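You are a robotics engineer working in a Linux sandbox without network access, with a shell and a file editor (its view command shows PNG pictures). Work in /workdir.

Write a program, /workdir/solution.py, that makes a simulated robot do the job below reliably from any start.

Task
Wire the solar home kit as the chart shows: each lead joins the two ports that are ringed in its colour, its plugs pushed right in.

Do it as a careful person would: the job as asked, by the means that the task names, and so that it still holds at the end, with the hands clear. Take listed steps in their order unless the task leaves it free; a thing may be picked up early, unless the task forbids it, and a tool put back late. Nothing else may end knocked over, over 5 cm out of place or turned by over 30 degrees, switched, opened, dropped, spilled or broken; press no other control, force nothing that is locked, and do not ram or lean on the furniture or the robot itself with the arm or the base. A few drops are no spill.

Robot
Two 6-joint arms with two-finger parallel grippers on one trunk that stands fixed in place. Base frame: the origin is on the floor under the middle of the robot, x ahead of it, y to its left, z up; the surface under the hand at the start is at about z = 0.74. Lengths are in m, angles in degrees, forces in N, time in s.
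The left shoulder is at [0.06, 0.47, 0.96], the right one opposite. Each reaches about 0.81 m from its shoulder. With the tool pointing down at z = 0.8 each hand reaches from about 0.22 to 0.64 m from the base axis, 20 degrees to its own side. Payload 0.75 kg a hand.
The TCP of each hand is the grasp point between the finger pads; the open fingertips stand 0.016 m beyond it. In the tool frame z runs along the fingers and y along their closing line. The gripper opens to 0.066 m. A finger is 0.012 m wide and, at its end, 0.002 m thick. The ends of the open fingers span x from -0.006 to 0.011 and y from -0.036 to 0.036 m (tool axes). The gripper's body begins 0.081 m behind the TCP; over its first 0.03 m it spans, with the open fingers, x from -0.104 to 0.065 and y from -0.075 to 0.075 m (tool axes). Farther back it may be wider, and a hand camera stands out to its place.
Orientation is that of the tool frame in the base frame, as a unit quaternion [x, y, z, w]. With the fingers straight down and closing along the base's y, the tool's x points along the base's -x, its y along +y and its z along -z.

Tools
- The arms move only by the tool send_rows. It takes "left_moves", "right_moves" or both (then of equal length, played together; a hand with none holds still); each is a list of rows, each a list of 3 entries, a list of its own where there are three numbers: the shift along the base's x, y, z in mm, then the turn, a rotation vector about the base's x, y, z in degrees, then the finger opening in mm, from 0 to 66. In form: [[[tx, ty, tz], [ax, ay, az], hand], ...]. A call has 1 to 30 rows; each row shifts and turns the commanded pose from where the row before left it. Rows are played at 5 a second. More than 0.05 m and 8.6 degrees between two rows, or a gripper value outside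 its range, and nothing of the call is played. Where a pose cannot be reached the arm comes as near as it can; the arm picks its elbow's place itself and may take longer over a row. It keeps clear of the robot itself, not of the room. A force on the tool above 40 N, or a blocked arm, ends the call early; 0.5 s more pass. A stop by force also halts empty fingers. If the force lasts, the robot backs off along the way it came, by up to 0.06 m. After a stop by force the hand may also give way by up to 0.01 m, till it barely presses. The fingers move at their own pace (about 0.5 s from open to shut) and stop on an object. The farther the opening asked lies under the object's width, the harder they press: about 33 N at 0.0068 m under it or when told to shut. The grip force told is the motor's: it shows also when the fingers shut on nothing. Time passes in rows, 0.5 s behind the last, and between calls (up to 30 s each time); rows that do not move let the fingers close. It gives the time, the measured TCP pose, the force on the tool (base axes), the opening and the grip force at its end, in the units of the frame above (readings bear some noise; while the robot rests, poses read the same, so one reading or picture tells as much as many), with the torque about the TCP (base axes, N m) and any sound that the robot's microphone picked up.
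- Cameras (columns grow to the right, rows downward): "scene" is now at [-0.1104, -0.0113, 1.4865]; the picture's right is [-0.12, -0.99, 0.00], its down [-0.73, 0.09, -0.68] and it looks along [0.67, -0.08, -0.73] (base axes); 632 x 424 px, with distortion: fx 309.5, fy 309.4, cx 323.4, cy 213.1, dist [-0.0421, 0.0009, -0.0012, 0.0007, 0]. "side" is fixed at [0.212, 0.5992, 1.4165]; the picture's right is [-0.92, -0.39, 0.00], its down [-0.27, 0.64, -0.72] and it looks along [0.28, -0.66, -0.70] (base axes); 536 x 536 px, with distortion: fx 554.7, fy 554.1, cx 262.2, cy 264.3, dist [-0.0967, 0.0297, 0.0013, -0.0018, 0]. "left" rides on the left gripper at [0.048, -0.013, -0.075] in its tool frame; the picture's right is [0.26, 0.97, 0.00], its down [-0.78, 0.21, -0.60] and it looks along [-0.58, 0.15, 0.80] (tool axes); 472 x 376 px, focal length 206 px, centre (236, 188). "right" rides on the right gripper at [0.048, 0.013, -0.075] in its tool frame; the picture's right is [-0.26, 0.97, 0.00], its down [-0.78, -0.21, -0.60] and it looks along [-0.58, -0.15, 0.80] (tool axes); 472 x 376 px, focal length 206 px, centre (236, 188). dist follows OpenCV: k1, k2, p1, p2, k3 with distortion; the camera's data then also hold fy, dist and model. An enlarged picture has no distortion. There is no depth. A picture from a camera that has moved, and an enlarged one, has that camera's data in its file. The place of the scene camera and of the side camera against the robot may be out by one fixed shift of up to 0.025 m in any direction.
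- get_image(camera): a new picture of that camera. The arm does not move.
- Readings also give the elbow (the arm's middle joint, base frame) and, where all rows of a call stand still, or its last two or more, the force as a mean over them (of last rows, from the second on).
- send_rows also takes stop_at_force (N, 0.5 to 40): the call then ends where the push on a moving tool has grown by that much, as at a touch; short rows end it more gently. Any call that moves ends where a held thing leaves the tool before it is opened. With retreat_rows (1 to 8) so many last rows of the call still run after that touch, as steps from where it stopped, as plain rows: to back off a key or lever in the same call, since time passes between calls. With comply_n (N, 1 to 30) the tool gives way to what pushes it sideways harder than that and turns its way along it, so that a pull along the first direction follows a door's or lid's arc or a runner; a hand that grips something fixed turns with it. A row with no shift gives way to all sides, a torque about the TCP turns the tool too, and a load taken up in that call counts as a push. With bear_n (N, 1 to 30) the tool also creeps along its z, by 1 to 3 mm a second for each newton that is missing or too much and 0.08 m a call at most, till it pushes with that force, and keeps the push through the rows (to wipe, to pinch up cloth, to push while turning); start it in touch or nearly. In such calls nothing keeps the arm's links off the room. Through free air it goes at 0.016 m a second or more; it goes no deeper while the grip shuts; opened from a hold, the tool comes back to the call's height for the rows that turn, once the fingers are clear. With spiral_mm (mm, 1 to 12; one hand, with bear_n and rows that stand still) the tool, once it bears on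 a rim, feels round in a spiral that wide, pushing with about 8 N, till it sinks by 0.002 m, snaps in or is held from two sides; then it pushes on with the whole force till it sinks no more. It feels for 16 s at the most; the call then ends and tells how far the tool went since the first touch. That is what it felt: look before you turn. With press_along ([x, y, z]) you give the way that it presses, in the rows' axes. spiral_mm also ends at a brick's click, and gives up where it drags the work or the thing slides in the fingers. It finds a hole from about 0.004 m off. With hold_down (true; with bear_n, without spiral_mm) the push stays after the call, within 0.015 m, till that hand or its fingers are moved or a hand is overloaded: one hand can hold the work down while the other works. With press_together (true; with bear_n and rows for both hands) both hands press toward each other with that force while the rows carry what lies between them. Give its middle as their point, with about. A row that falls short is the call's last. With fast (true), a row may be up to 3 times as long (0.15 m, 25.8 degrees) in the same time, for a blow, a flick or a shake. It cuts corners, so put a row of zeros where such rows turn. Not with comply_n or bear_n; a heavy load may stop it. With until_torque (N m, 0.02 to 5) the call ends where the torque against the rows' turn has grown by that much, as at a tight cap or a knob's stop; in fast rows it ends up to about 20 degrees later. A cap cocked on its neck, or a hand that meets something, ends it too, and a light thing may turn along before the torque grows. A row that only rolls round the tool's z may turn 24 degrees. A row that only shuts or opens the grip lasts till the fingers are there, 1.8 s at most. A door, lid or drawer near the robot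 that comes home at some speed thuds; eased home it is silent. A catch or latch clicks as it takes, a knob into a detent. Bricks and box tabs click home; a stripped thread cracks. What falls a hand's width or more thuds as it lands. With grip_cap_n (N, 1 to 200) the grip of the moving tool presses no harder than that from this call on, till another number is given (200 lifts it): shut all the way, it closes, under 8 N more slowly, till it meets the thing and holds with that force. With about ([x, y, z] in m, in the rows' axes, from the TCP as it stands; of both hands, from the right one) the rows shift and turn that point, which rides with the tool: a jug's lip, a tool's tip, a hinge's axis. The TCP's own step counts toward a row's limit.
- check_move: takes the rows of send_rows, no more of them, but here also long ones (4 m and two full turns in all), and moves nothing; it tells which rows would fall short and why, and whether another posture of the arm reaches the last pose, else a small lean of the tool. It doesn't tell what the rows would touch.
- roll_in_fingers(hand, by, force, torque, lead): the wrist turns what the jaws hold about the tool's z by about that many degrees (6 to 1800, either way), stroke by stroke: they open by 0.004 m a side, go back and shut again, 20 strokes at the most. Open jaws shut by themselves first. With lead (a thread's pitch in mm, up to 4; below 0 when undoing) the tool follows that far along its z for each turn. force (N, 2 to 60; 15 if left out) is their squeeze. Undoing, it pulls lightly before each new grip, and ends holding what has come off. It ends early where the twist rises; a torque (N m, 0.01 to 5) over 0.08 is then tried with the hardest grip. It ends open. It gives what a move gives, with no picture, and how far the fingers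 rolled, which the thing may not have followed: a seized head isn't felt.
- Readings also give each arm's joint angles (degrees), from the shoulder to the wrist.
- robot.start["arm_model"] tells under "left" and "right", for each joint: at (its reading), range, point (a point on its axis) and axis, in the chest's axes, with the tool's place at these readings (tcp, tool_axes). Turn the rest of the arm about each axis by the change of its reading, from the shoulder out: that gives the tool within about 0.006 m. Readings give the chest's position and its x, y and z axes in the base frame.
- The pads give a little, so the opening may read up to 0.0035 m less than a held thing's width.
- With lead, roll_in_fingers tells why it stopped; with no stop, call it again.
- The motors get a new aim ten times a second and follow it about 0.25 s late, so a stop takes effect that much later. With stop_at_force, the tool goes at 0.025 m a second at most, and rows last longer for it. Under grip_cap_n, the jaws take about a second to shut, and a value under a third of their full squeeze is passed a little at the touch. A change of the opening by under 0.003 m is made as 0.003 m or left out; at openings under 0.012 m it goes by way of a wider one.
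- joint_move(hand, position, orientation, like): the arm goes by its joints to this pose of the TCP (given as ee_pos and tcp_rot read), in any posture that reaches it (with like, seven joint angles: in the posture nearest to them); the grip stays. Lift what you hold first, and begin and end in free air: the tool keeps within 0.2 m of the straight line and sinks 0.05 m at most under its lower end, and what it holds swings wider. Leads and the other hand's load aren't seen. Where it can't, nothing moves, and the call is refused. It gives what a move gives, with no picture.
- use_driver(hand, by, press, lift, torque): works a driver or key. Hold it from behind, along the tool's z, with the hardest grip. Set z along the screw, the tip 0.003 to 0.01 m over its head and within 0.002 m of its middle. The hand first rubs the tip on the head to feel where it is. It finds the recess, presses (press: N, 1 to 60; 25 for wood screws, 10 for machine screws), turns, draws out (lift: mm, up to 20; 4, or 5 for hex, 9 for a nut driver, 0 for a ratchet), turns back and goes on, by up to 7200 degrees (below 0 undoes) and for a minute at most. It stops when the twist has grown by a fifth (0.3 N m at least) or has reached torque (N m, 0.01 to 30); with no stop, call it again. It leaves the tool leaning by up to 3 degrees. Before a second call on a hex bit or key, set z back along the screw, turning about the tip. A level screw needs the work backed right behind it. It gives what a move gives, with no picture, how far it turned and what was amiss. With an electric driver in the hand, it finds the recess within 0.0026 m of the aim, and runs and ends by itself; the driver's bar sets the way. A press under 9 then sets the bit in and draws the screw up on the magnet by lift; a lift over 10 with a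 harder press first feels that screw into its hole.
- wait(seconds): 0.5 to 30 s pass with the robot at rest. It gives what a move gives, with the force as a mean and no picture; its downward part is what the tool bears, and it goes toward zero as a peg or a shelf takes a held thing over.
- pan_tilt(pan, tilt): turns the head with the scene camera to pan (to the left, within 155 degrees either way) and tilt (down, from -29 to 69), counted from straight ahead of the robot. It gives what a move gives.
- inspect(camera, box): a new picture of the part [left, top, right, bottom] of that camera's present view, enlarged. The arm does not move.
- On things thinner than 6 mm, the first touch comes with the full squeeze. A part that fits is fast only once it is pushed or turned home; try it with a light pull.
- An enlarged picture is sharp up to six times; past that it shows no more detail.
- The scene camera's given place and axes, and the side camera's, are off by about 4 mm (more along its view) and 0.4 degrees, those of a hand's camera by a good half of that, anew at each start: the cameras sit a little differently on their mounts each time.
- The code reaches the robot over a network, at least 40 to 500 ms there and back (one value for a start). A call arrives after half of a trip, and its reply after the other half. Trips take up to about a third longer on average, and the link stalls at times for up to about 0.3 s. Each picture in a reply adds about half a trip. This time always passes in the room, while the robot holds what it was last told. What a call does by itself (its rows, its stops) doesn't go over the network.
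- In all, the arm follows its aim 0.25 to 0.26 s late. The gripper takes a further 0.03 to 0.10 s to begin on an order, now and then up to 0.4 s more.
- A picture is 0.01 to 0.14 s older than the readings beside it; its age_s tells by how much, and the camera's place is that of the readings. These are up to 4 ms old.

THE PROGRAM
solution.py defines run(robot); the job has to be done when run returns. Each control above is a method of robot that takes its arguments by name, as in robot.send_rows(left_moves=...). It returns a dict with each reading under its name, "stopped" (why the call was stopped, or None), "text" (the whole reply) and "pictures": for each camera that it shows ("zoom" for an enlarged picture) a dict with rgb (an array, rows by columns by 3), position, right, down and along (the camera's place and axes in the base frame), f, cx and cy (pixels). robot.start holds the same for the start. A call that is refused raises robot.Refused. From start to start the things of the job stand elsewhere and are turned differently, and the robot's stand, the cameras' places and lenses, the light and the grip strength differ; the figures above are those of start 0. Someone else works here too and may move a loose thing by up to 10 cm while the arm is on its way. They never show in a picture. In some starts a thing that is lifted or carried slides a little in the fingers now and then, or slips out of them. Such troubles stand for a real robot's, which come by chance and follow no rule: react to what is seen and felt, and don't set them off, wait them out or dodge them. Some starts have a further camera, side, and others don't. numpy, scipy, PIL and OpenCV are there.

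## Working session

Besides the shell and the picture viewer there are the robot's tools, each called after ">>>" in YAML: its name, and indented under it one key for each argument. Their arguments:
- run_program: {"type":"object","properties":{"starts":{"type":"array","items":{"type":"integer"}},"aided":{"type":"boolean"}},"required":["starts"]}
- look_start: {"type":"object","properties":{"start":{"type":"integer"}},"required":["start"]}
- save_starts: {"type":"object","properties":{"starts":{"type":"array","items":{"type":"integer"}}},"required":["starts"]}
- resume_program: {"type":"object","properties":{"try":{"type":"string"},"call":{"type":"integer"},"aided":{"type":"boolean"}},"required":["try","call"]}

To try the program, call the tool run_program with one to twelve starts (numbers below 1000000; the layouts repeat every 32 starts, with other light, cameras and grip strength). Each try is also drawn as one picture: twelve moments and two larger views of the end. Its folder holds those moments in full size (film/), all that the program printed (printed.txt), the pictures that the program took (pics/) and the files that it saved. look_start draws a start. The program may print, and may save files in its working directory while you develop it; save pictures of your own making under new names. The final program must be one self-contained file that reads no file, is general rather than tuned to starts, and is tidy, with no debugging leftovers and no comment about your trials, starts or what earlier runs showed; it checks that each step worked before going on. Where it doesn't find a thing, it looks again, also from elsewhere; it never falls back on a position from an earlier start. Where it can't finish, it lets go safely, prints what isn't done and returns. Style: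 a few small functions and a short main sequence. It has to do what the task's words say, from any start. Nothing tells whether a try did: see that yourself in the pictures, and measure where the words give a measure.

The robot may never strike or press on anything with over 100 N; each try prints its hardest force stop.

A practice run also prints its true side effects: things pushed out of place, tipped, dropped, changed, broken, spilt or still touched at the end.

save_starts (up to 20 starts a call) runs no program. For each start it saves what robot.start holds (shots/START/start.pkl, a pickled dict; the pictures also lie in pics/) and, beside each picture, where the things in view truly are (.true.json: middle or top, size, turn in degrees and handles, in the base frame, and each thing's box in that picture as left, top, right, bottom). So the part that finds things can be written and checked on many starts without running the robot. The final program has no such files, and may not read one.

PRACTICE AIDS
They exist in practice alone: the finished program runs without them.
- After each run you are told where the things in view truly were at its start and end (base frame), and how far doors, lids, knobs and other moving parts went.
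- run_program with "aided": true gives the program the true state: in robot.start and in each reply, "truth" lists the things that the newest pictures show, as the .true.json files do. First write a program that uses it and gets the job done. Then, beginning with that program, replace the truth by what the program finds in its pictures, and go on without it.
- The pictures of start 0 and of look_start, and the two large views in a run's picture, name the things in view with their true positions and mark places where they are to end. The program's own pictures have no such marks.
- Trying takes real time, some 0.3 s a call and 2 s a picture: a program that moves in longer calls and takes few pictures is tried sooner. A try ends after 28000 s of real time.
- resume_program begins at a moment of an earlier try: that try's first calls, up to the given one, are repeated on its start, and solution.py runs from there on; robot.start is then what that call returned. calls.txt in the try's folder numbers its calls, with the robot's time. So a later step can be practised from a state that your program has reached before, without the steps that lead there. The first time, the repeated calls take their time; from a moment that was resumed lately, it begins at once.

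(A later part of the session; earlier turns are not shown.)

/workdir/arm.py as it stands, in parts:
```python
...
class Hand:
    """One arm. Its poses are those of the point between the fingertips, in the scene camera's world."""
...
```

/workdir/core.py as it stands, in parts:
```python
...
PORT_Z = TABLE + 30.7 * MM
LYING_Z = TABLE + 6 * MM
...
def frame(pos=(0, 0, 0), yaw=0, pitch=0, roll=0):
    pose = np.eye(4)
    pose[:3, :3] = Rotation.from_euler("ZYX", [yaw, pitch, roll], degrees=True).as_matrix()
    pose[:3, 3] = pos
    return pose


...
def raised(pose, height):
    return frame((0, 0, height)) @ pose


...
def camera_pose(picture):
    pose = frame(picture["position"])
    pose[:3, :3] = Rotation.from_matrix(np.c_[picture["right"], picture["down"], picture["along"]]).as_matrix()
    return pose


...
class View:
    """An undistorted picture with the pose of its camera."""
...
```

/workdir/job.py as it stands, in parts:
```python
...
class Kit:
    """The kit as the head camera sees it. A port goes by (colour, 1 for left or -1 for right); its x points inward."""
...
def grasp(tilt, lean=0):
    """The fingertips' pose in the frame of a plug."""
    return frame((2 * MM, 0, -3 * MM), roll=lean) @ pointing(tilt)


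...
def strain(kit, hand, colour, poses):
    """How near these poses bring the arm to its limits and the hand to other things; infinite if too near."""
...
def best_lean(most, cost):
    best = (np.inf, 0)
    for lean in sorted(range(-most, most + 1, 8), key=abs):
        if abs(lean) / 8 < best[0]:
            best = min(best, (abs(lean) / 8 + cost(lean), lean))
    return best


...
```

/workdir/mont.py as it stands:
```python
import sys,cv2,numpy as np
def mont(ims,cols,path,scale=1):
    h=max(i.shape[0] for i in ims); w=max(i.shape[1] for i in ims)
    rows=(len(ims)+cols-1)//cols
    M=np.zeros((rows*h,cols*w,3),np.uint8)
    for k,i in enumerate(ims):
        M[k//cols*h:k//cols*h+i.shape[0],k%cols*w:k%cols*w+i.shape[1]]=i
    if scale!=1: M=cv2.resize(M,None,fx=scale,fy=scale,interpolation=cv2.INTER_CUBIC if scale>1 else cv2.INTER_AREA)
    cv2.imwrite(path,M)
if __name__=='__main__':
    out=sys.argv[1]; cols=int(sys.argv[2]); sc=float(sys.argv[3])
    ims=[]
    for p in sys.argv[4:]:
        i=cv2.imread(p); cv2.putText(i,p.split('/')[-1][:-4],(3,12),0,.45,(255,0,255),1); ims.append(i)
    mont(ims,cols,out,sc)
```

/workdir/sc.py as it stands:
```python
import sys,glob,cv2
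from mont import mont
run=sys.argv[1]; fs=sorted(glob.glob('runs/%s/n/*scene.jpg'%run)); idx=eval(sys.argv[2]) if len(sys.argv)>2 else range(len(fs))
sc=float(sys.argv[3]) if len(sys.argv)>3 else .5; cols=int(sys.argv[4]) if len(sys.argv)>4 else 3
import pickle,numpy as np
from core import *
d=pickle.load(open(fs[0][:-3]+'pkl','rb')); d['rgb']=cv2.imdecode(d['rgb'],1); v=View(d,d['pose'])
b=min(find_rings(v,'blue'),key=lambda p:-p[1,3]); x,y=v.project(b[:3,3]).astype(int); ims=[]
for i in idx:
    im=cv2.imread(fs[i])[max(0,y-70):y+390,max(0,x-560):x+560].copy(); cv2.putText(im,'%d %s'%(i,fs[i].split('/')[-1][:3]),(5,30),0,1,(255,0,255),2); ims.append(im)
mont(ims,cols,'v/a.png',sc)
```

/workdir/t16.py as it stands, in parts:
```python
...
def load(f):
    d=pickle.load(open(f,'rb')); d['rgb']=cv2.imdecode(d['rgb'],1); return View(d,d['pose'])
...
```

```bash
cd /workdir && python3 sc.py 021_start13 "range(len(fs))" 0.55 3; cp v/a.png v/b.png; python3 sc.py 021_start3 "[0,5,6,7,8,9,10,11,12,13,14,15]" 0.55 3;  grep "^in\|^loose\|^JOB\|  way" runs/021_start13/dev.txt | cut -c1-230
```

```text
in
loose y:450,340,90,c0.1 y:443,6,-112,c1.0 r:379,332,81,c0.0 r:384,-4,-99,c0.2 b:418,234,109,c2.0 b:465,-100,-87,c0.1 g:392,238,82,c2.3 g:343,-97,-91,c0.1 w:487,-34,-89,c0.0 w:486,307,90,c0.0
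JOB white left 30 0 port -66 0  c5.5
in w1:0.4
loose y:450,340,90,c0.1 y:443,6,-112,c2.3 r:379,332,81,c0.0 r:384,-5,-99,c0.2 b:418,234,109,c1.9 b:465,-100,-87,c0.1 g:392,238,82,c2.5 g:343,-97,-91,c0.1 w:493,-51,-128,c0.0
  way [-166.9  286.1] -53 1.8305893219279725
JOB yellow left 20 0 port 65 0 H c4.2
in y-1:0.9 w1:0.4
loose y:367,397,115,c0.2 r:379,332,81,c0.9 r:384,-5,-99,c0.3 b:465,-100,-87,c0.1 b:419,234,109,c2.7 g:392,239,82,c2.0 g:343,-97,-91,c0.1 w:495,-54,-111,c0.0
JOB yellow left 20 0 port 275 0  c1.3
in y1:0.6 y-1:0.8 w1:0.4
loose r:379,332,81,c0.0 r:384,-5,-99,c0.2 b:465,-100,-88,c0.1 b:419,234,109,c6.7 g:392,239,82,c2.1 g:343,-97,-91,c0.1 w:495,-54,-111,c0.0
  way [-195. -120.] -107 8.044905191618566
JOB blue right 10 8 spot  c14.5
in y1:0.5 y-1:0.8 w1:0.4
loose r:379,332,81,c0.0 r:384,-5,-99,c4.1 b:418,235,110,c6.8 b:347,-7,-143,c3.2 g:392,239,81,c2.4 g:343,-97,-91,c0.1 w:495,-56,-118,c0.0
  way [-132.8  152.6] -66 1.1904180784028515
JOB blue left 30 8 port -134 -24 H c15.3
in y1:0.6 y-1:0.4 b-1:1.1 w1:0.4
loose r:379,332,81,c0.0 r:384,-5,-99,c0.3 b:427,278,91,c5.0 g:392,239,82,c0.1 g:343,-97,-91,c0.1 w:496,-57,-121,c0.0
JOB blue left 20 0 port 0 0  c6.1
in y1:0.7 y-1:0.8 b1:0.2 b-1:1.0 w1:0.3
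loose r:379,332,81,c0.0 r:384,-5,-99,c0.2 g:392,239,82,c0.0 g:343,-97,-90,c0.1 w:496,-57,-121,c0.0
  way [-168.3  285.1] -56 1.0237872303153848
JOB red left 20 0 port 33 0 H c5.6
in y1:0.6 y-1:0.6 r-1:0.7 b1:0.1 b-1:1.0 w1:0.3
loose r:375,400,116,c0.2 g:394,244,86,c0.1 g:344,-92,-95,c0.0 w:496,-57,-121,c0.0
JOB red left 20 0 port 154 0  c1.3
in y1:0.6 y-1:0.7 r1:-0.4 r-1:0.7 b1:0.2 b-1:1.0 w1:0.3
loose g:344,-92,-95,c0.0 g:394,244,85,c0.1 w:496,-57,-121,c0.0
JOB green right 20 0 port -212 0  c1.3
in y1:0.7 y-1:0.7 r1:-0.8 r-1:0.7 b1:0.1 b-1:1.0 g-1:1.1 w1:0.3
loose g:395,212,92,c0.1 w:496,-57,-122,c2.0
JOB green left 20 0 port -33 0  c1.5
in y1:0.7 y-1:0.6 r1:-0.5 r-1:0.7 b1:0.1 b-1:1.0 g1:0.1 g-1:1.0 w1:0.3
loose w:496,-57,-122,c0.2
loose w:496,-57,-122,c0.2
loose w:496,-57,-122,c0.2
loose w:496,-57,-122,c0.2
loose w:496,-57,-122,c0.2
```

View /workdir/v/b.png

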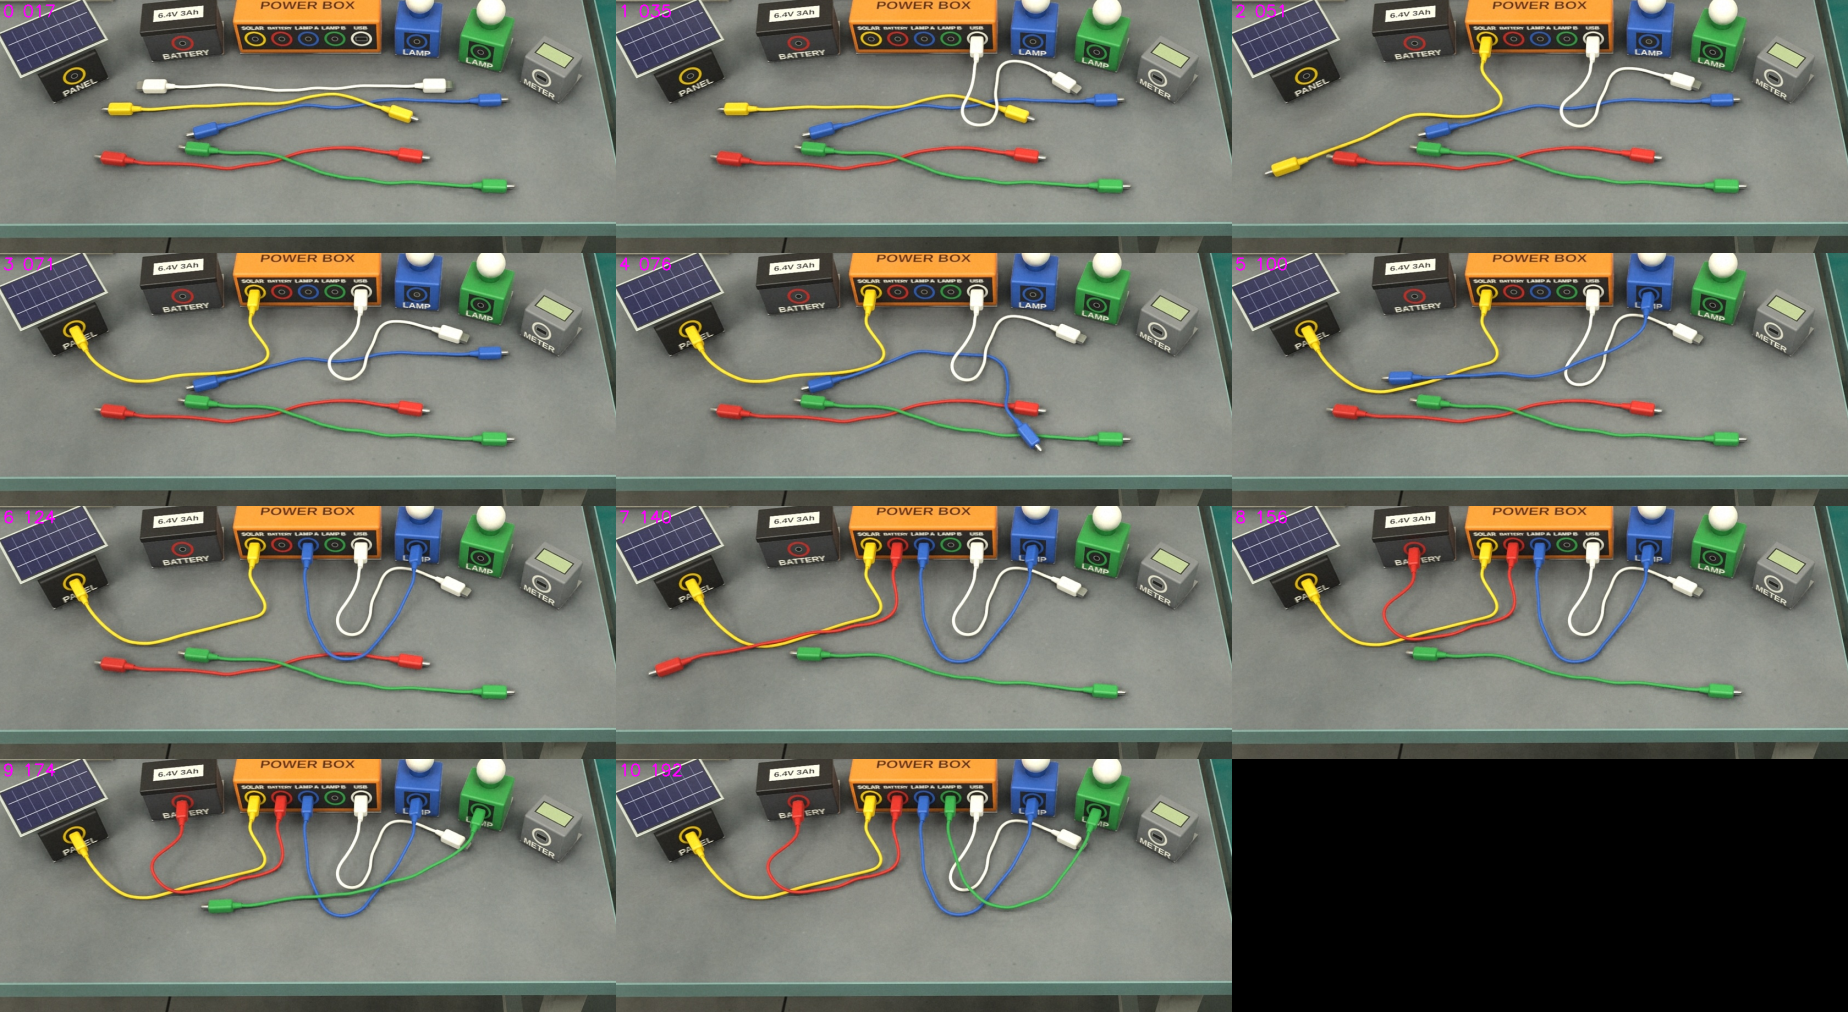

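View /workdir/v/a.png

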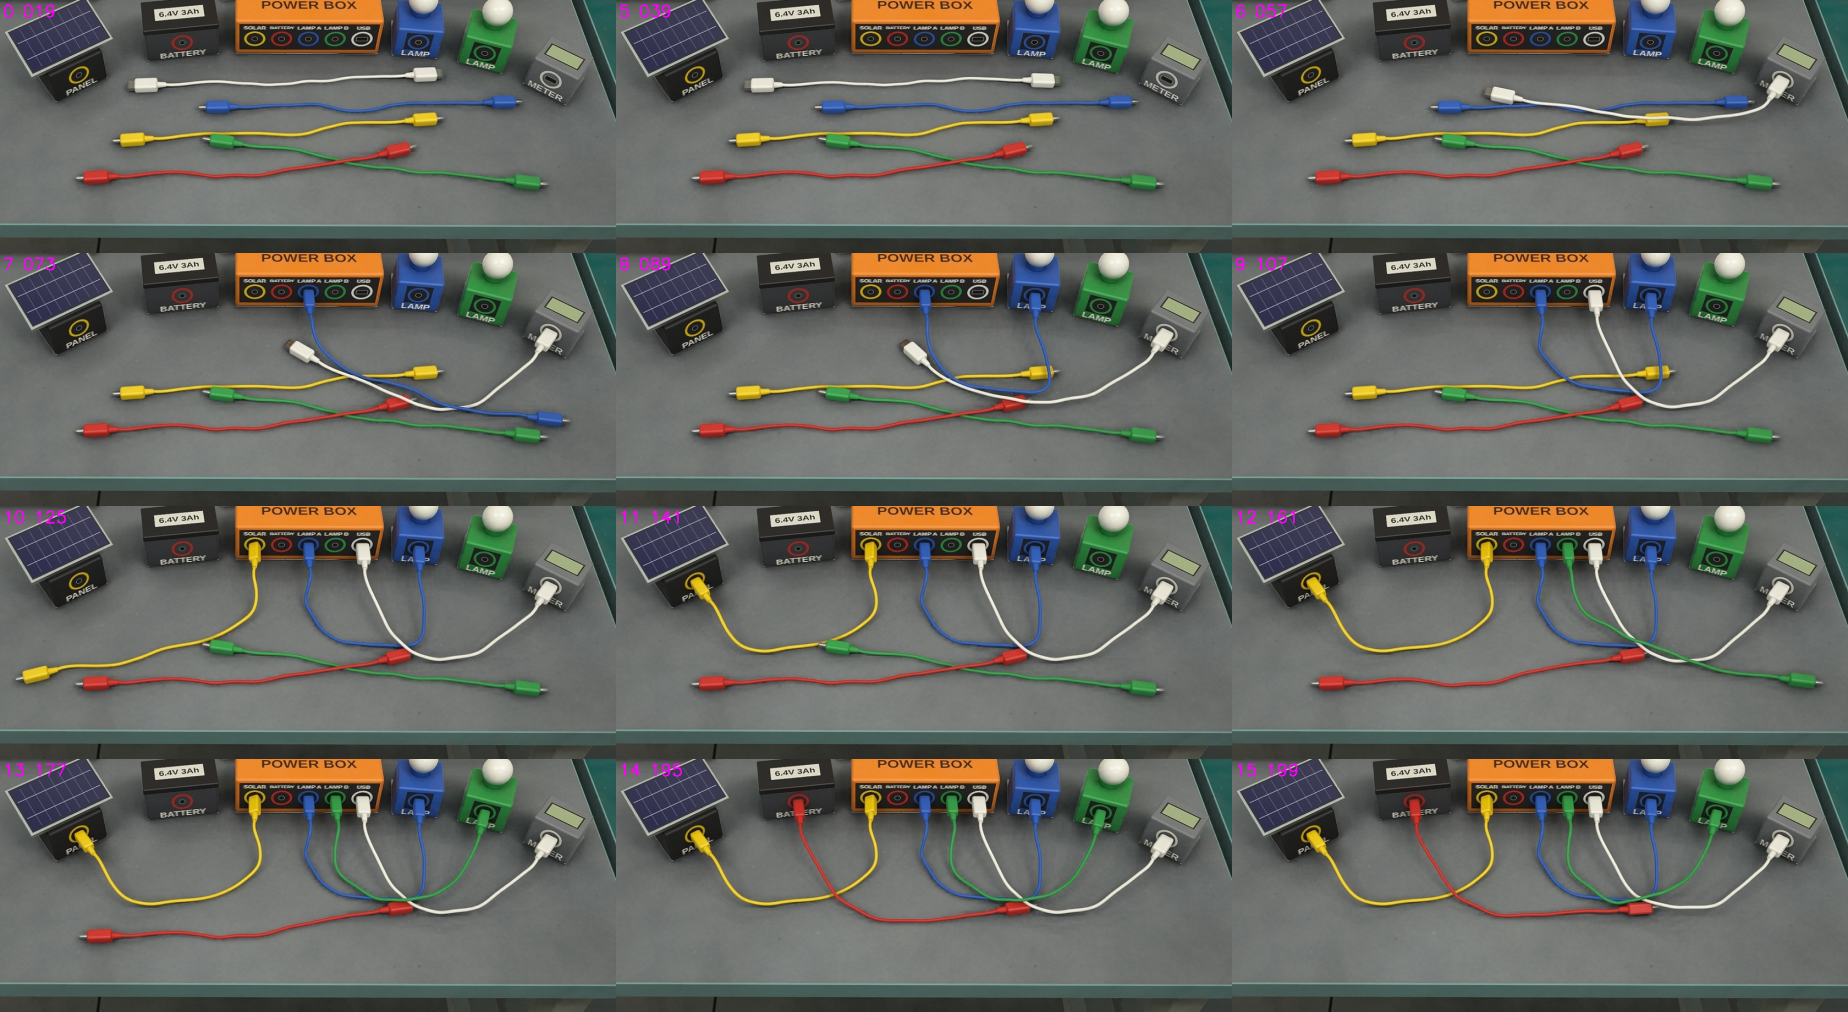

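```bash
cd /workdir && sed -n '/^JOB red right/,$p' runs/021_start3/dev.txt | cut -c1-200; python3 mont.py v/a.png 3 1.2 runs/021_start3/n/19[678]*.jpg runs/021_start3/n/02[012]*.jpg;  sed -n '/^JOB white right 30 16/,/^JOB white right 20/p' runs/021_start3/dev.txt | cut -c1-200 | head -24
```

```text
JOB red right 30 0 port 33 8  c10.4
196_plug score=0.74 seen=0.66 at=[ 1.9 -1.3 -0.6  1.1  2.3  0.5] z=745.48
197_plug score=0.72 seen=0.67 at=[ 0.7  0.6 -0.4 -0.7  0.2 -0. ] z=745.02
198_plug score=0.78 seen=0.68 at=[-0.4 -0.2  0.3 -0.   0.  -0.1] z=745.36
  down [-1.3 -0.5 -1.   0.1 -0.1 -0. ] [1.0, 2.8, 2.0]
    nudge want [ 0.4  0.7 -1.5] cmd [0.7 4.4 0.5] miss [-0.5 -0.9  0.8] dq [ 0.   0.6 -0.8  0.   0.6  0. ] [ 0.   0.2 -0.2  0.   0.2  0. ]
  down [-1.1 -0.6 -0.3  0.2 -0.2 -0. ] [-5.5, -4.8, 4.5]
  shut 0.0016 33.3
TROUBLE carry the fingers have not closed on the red plug alone
in y1:0.4 y-1:1.1 r1:0.6 b1:0.5 b-1:0.7 g1:0.7 g-1:1.1 w1:-0.6 w-1:0.4
loose r:399,-190,-83,c8.0
199_scene
JOB white right 30 16 port -282 0  c3.2
020_plug score=0.98 seen=0.92 at=[ 3.1 -1.5 -0.3  0.9  0.9  0.5] z=745.75
021_plug score=1.00 seen=0.93 at=[ 0.4  0.1 -0.4 -0.2 -0.3 -0.1] z=745.31
022_plug score=1.00 seen=0.92 at=[-0.4 -0.5 -0.3 -0.1 -0.2 -0. ] z=745.06
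  down [ 1.7  1.4 -3.8 -0.3  0.1 -0.1] [-1.4, 0.1, 6.4]
    nudge want [-0.5 -3.4 -2.7] cmd [ 0.2 -2.6 -0.3] miss [0.5 3.7 2.7] dq [-0.2  0.   0.6 -0.1 -0.4  0.1] [ 0.2 -0.1  0.4 -0.6 -0.3  0. ]
  down [ 2.   1.4 -4.  -0.8 -0.1 -0.6] [1.6, 5.7, 11.0]
  shut 0.0165 32.5
  down [ 1.6  1.2 -1.2  0.1  0.8  0.6] [7.0, 8.0, -3.4]
    nudge want [-1.  -2.  -0.6] cmd [-0.7 -2.2 -0.4] miss [0.2 0.5 0.5] dq [-0.1 -0.3  0.8  0.  -0.4  0.2] [-0.1 -0.3  0.6  0.  -0.3  0.1]
  down [ 0.2  0.4 -0.6  0.2  0.9  0.6] [7.7, 9.1, -1.9]
  shut 0.0157 33.2
  down [-6.6  2.7  5.7  0.6 -0.6  0.5] [-2.9, -2.5, 4.8]
    nudge want [-3.5  8.4  0.9] cmd [-4.1  8.9  0.4] miss [ 1.4 -7.5 -1.2] dq [ 1.   0.4 -1.   0.2  1.   0.2] [ 0.3  0.3 -0.4  0.   0.8  0. ]
  down [-5.8  0.6  4.9  0.8 -1.1  0.3] [-5.1, -7.7, 3.4]
  shut 0.0157 32.6
TROUBLE carry the fingers have not closed on the white plug alone
in
loose y:412,124,94,c0.2 y:442,-215,-85,c0.2 r:360,160,93,c0.2 r:397,-178,-73,c0.1 b:460,27,91,c0.1 b:469,-313,-88,c0.0 g:354,-315,-97,c0.0 g:410,21,81,c6.3 w:511,-226,-87,c0.0 w:494,114,92,c0.0
023_scene
JOB white right 20 16 port -282 0  c5.1
JOB white right 30 16 port -282 0  c13.4
036_plug score=0.94 seen=0.92 at=[ 3.3 -1.6 -0.9  0.3  0.7  0.5] z=745.11
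037_plug score=1.00 seen=0.92 at=[-0.1 -0.   0.3 -0.   0.  -0. ] z=745.40
```

View /workdir/v/a.png

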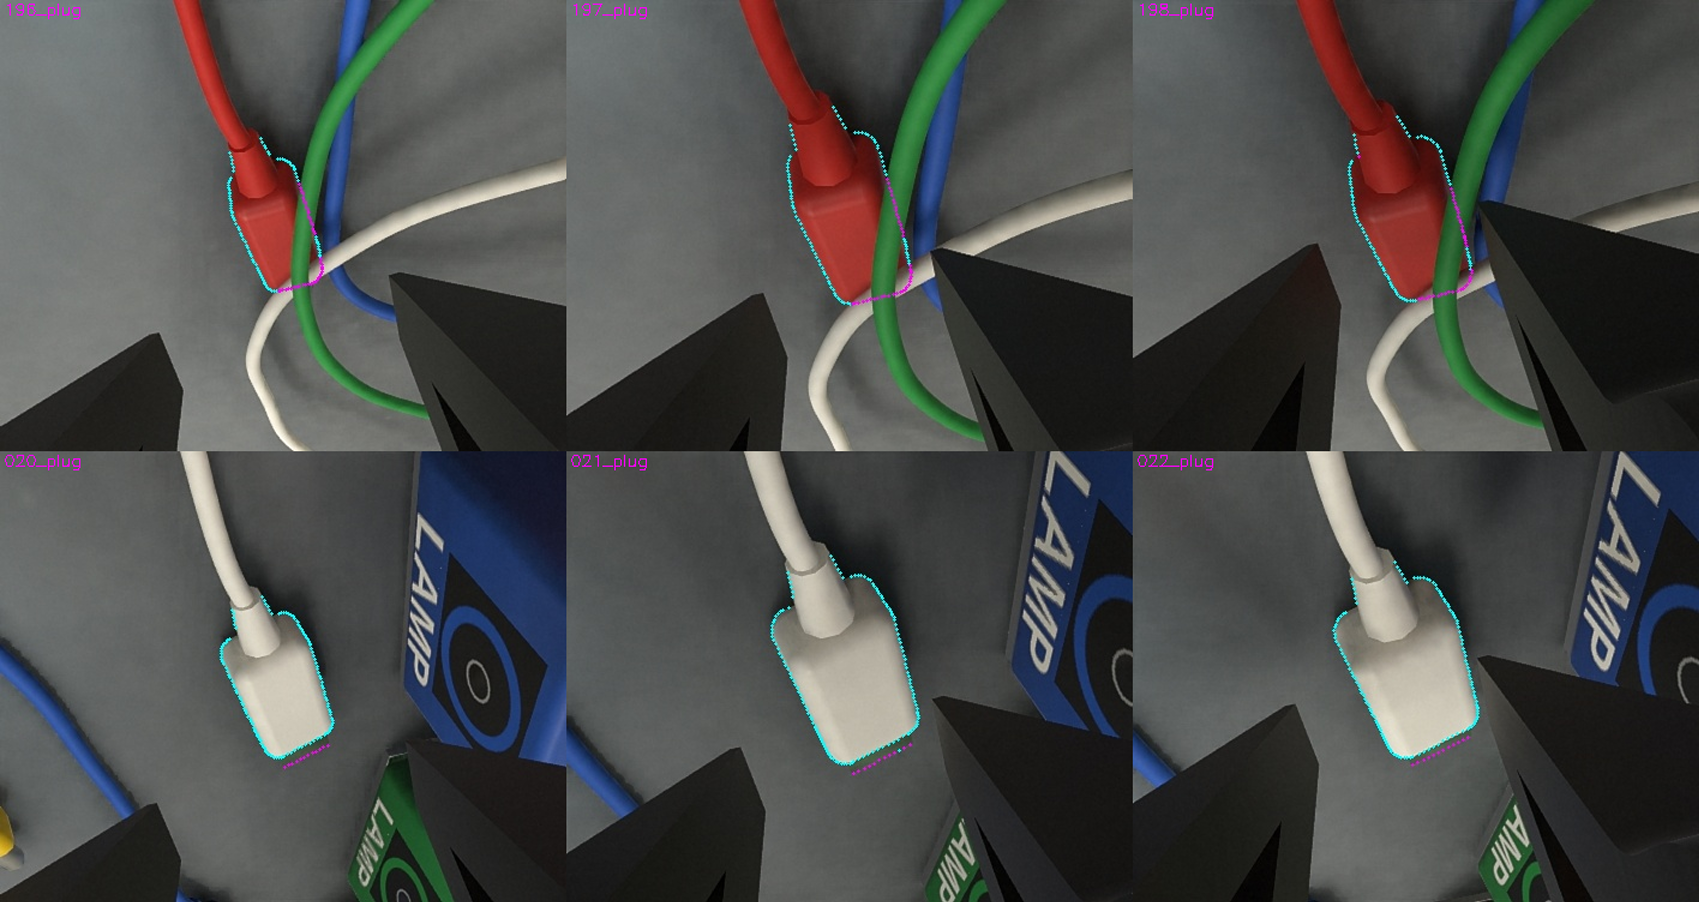

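```bash
cd /workdir && for r in runs/019* runs/02[01]*; do awk '/^JOB/{c=$2" l"$5} /  shut/{print c,$2}' $r/dev.txt; done | sed 's/yellow\|red\|blue\|green/rnd/' | sort | uniq -c | awk '{printf "%s %s %s x%s; ",$2,$3,$4*1000,$1}'; echo
cat > t22.py <<'E'
# grasp coverage
import pickle,types,time,sys
import job,arm
from job import *
job.log=arm.log=job.note=lambda *a,**k:None
M=pickle.load(open('mosaics.pkl','rb'))
s=int(sys.argv[1]); tilts=eval(sys.argv[2])
job.photograph=lambda r:View(M[s]['pic'],camera_pose(M[s]['pic']))
robot=types.SimpleNamespace(start=pickle.load(open(f'shots/{s}/start.pkl','rb')),pan_tilt=lambda **k:0)
hands=[Hand(robot,x) for x in('left','right')]; kit=Kit(robot,0)
for dep,y in ((.05,-.175),(.05,-.1),(.05,.0),(.05,.1),(.1,-.2),(.1,-.1),(.1,0),(.1,.1),(.2,-.1),(.2,.1)):
    out=[]
    for h in range(-180,180,30):
        plug=kit.box@frame((-dep,y,LYING_Z-PORT_Z),h); best=(99,'--')
        for hand,tilt in product(hands,tilts):
            def at(lean):
                hold=plug@grasp(tilt,lean); return strain(kit,hand,'white',[hold,hold@frame((0,0,-.05)),raised(hold,.05)])
            c,l=best_lean(16,at); c+=abs(tilt-24)/10
            if c<best[0]: best=(c,'%s%d/%d'%(hand.side[0],tilt,l))
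        out.append('%8s'%best[1])
    print(dep,'%5.2f'%y,*out)
E
(python3 t22.py 13 "(20,30,40,10)" > /tmp/a1 &  python3 t22.py 13 "(20,30,40,10,0,-15,-30)" > /tmp/a2; wait; cat /tmp/a1; echo; cat /tmp/a2)
```

```text
('rnd', l10 11.2 x1; ('rnd', l20 10.9 x1; ('rnd', l20 11.9 x14; ('rnd', l20 15.8 x1; ('rnd', l20 16.2 x1; ('rnd', l30 0 x1; ('rnd', l30 10.8 x1; ('rnd', l30 10.9 x1; ('rnd', l30 11.1 x1; ('rnd', l30 11.9 x5; ('rnd', l30 15.8 x2; ('rnd', l30 16.2 x1; ('rnd', l40 0 x1; ('rnd', l40 13 x1; ('white', l10 11.1 x1; ('white', l20 14.9 x2; ('white', l30 14.9 x3; ('white', l30 16.7 x1; ('white', l40 8.9 x1; ('white', l40 18.2 x1; rnd l-16 11.9 x1; rnd l-8 11.9 x1; rnd l0 1.6 x1; rnd l0 10.8 x2; rnd l0 10.9 x4; rnd l0 11.2 x1; rnd l0 11.8 x3; rnd l0 11.9 x13; rnd l0 12 x3; rnd l0 12.2 x2; rnd l0 15.8 x3; rnd l0 16.2 x3; rnd l8 11.9 x3; rnd l8 12 x2; white l-8 15.1 x1; white l0 14.9 x3; white l0 15.2 x1; white l16 15.7 x2; white l16 15.9 x6; white l16 16.2 x3; white l16 16.5 x3; white l16 16.7 x1; white l8 15.4 x1; 
0.05 -0.17       --       --       --   l30/16    l40/0    r20/8    r20/0    r30/0   r20/-8  r10/-16       --       --
0.05 -0.10       --   l10/16   l10/16    l30/0    l30/0    l30/0    l30/0    r30/0   r30/-8  r30/-16       --       --
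0.05  0.00    l10/0    l10/8    l10/8    l20/0    l20/0    l20/0    l20/0    l20/0   l20/-8   l10/-8   l10/-8       --
0.05  0.10    l10/0    l10/0    l10/8    l20/0    l20/0    l20/0    l20/0    l20/0    l20/0    l20/0    l10/8  l10/-16
0.1 -0.20   r10/-8    r10/0       --    r10/8    r20/8    r20/0    r20/0    r20/0    r20/0   r20/-8   r10/-8  r10/-16
0.1 -0.10   l10/16   l20/16    l20/8    l20/0    l20/0    l20/0    l20/0    r30/0    r20/0    r30/0  r20/-16  r10/-16
0.1  0.00    l10/0    l20/0    l20/0    l20/0    l20/0    l20/0    l20/0    l20/0    l20/0   l20/-8    l10/8   l10/-8
0.1  0.10    l20/0    l20/0    l20/0    l20/0    l20/0    l10/0    l20/0    l20/0    l20/0    l20/0    l20/0  l20/-16
0.2 -0.10    l20/8    l20/0    l20/0    l20/0    l20/0    l20/0    l20/0    l20/0    r20/0    r20/0    r20/0   r20/-8
0.2  0.10    l20/0    l20/0    l20/0    l20/0    l10/0    l10/0    l30/0    l20/0    l20/0    l20/0    l20/8  l20/-16

0.05 -0.17   r-30/0   r-15/8   r-15/0    r0/16    l40/0    r20/8    r20/0    r30/0   r20/-8  r10/-16 r-15/-16  r-15/-8
0.05 -0.10   l-15/8    l0/16   l10/16    l30/0    l30/0    l30/0    l30/0    r30/0   r30/-8  r30/-16   l-30/0   l-15/0
0.05  0.00     l0/0     l0/0    l10/8    l20/0    l20/0    l20/0    l20/0    l20/0   l20/-8     l0/0     l0/0  l-15/-8
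0.05  0.10    l10/0     l0/0     l0/0    l20/0    l20/0    l20/0    l20/0    l20/0    l20/0    l20/0     l0/0 l-15/-16
0.1 -0.20     r0/0     r0/8   r-15/0    r10/8    r20/8    r20/0    r20/0    r20/0    r20/0   r20/-8   r10/-8     r0/0
0.1 -0.10   l-15/0   l20/16    l20/8    l20/0    l20/0    l20/0    l20/0    r30/0    r20/0    r30/0  r20/-16   l-15/0
0.1  0.00    l10/0    l20/0    l20/0    l20/0    l20/0    l20/0    l20/0    l20/0    l20/0   l20/-8    l10/8   l10/-8
0.1  0.10    l20/0    l20/0    l20/0    l20/0    l20/0    l10/0    l20/0    l20/0    l20/0    l20/0    l20/0   l0/-16
0.2 -0.10    l20/8    l20/0    l20/0    l20/0    l20/0    l20/0    l20/0    l20/0    r20/0    r20/0    r20/0   r20/-8
0.2  0.10    l20/0    l20/0    l20/0    l20/0    l10/0    l10/0    l30/0    l20/0    l20/0    l20/0    l20/8  l20/-16
```

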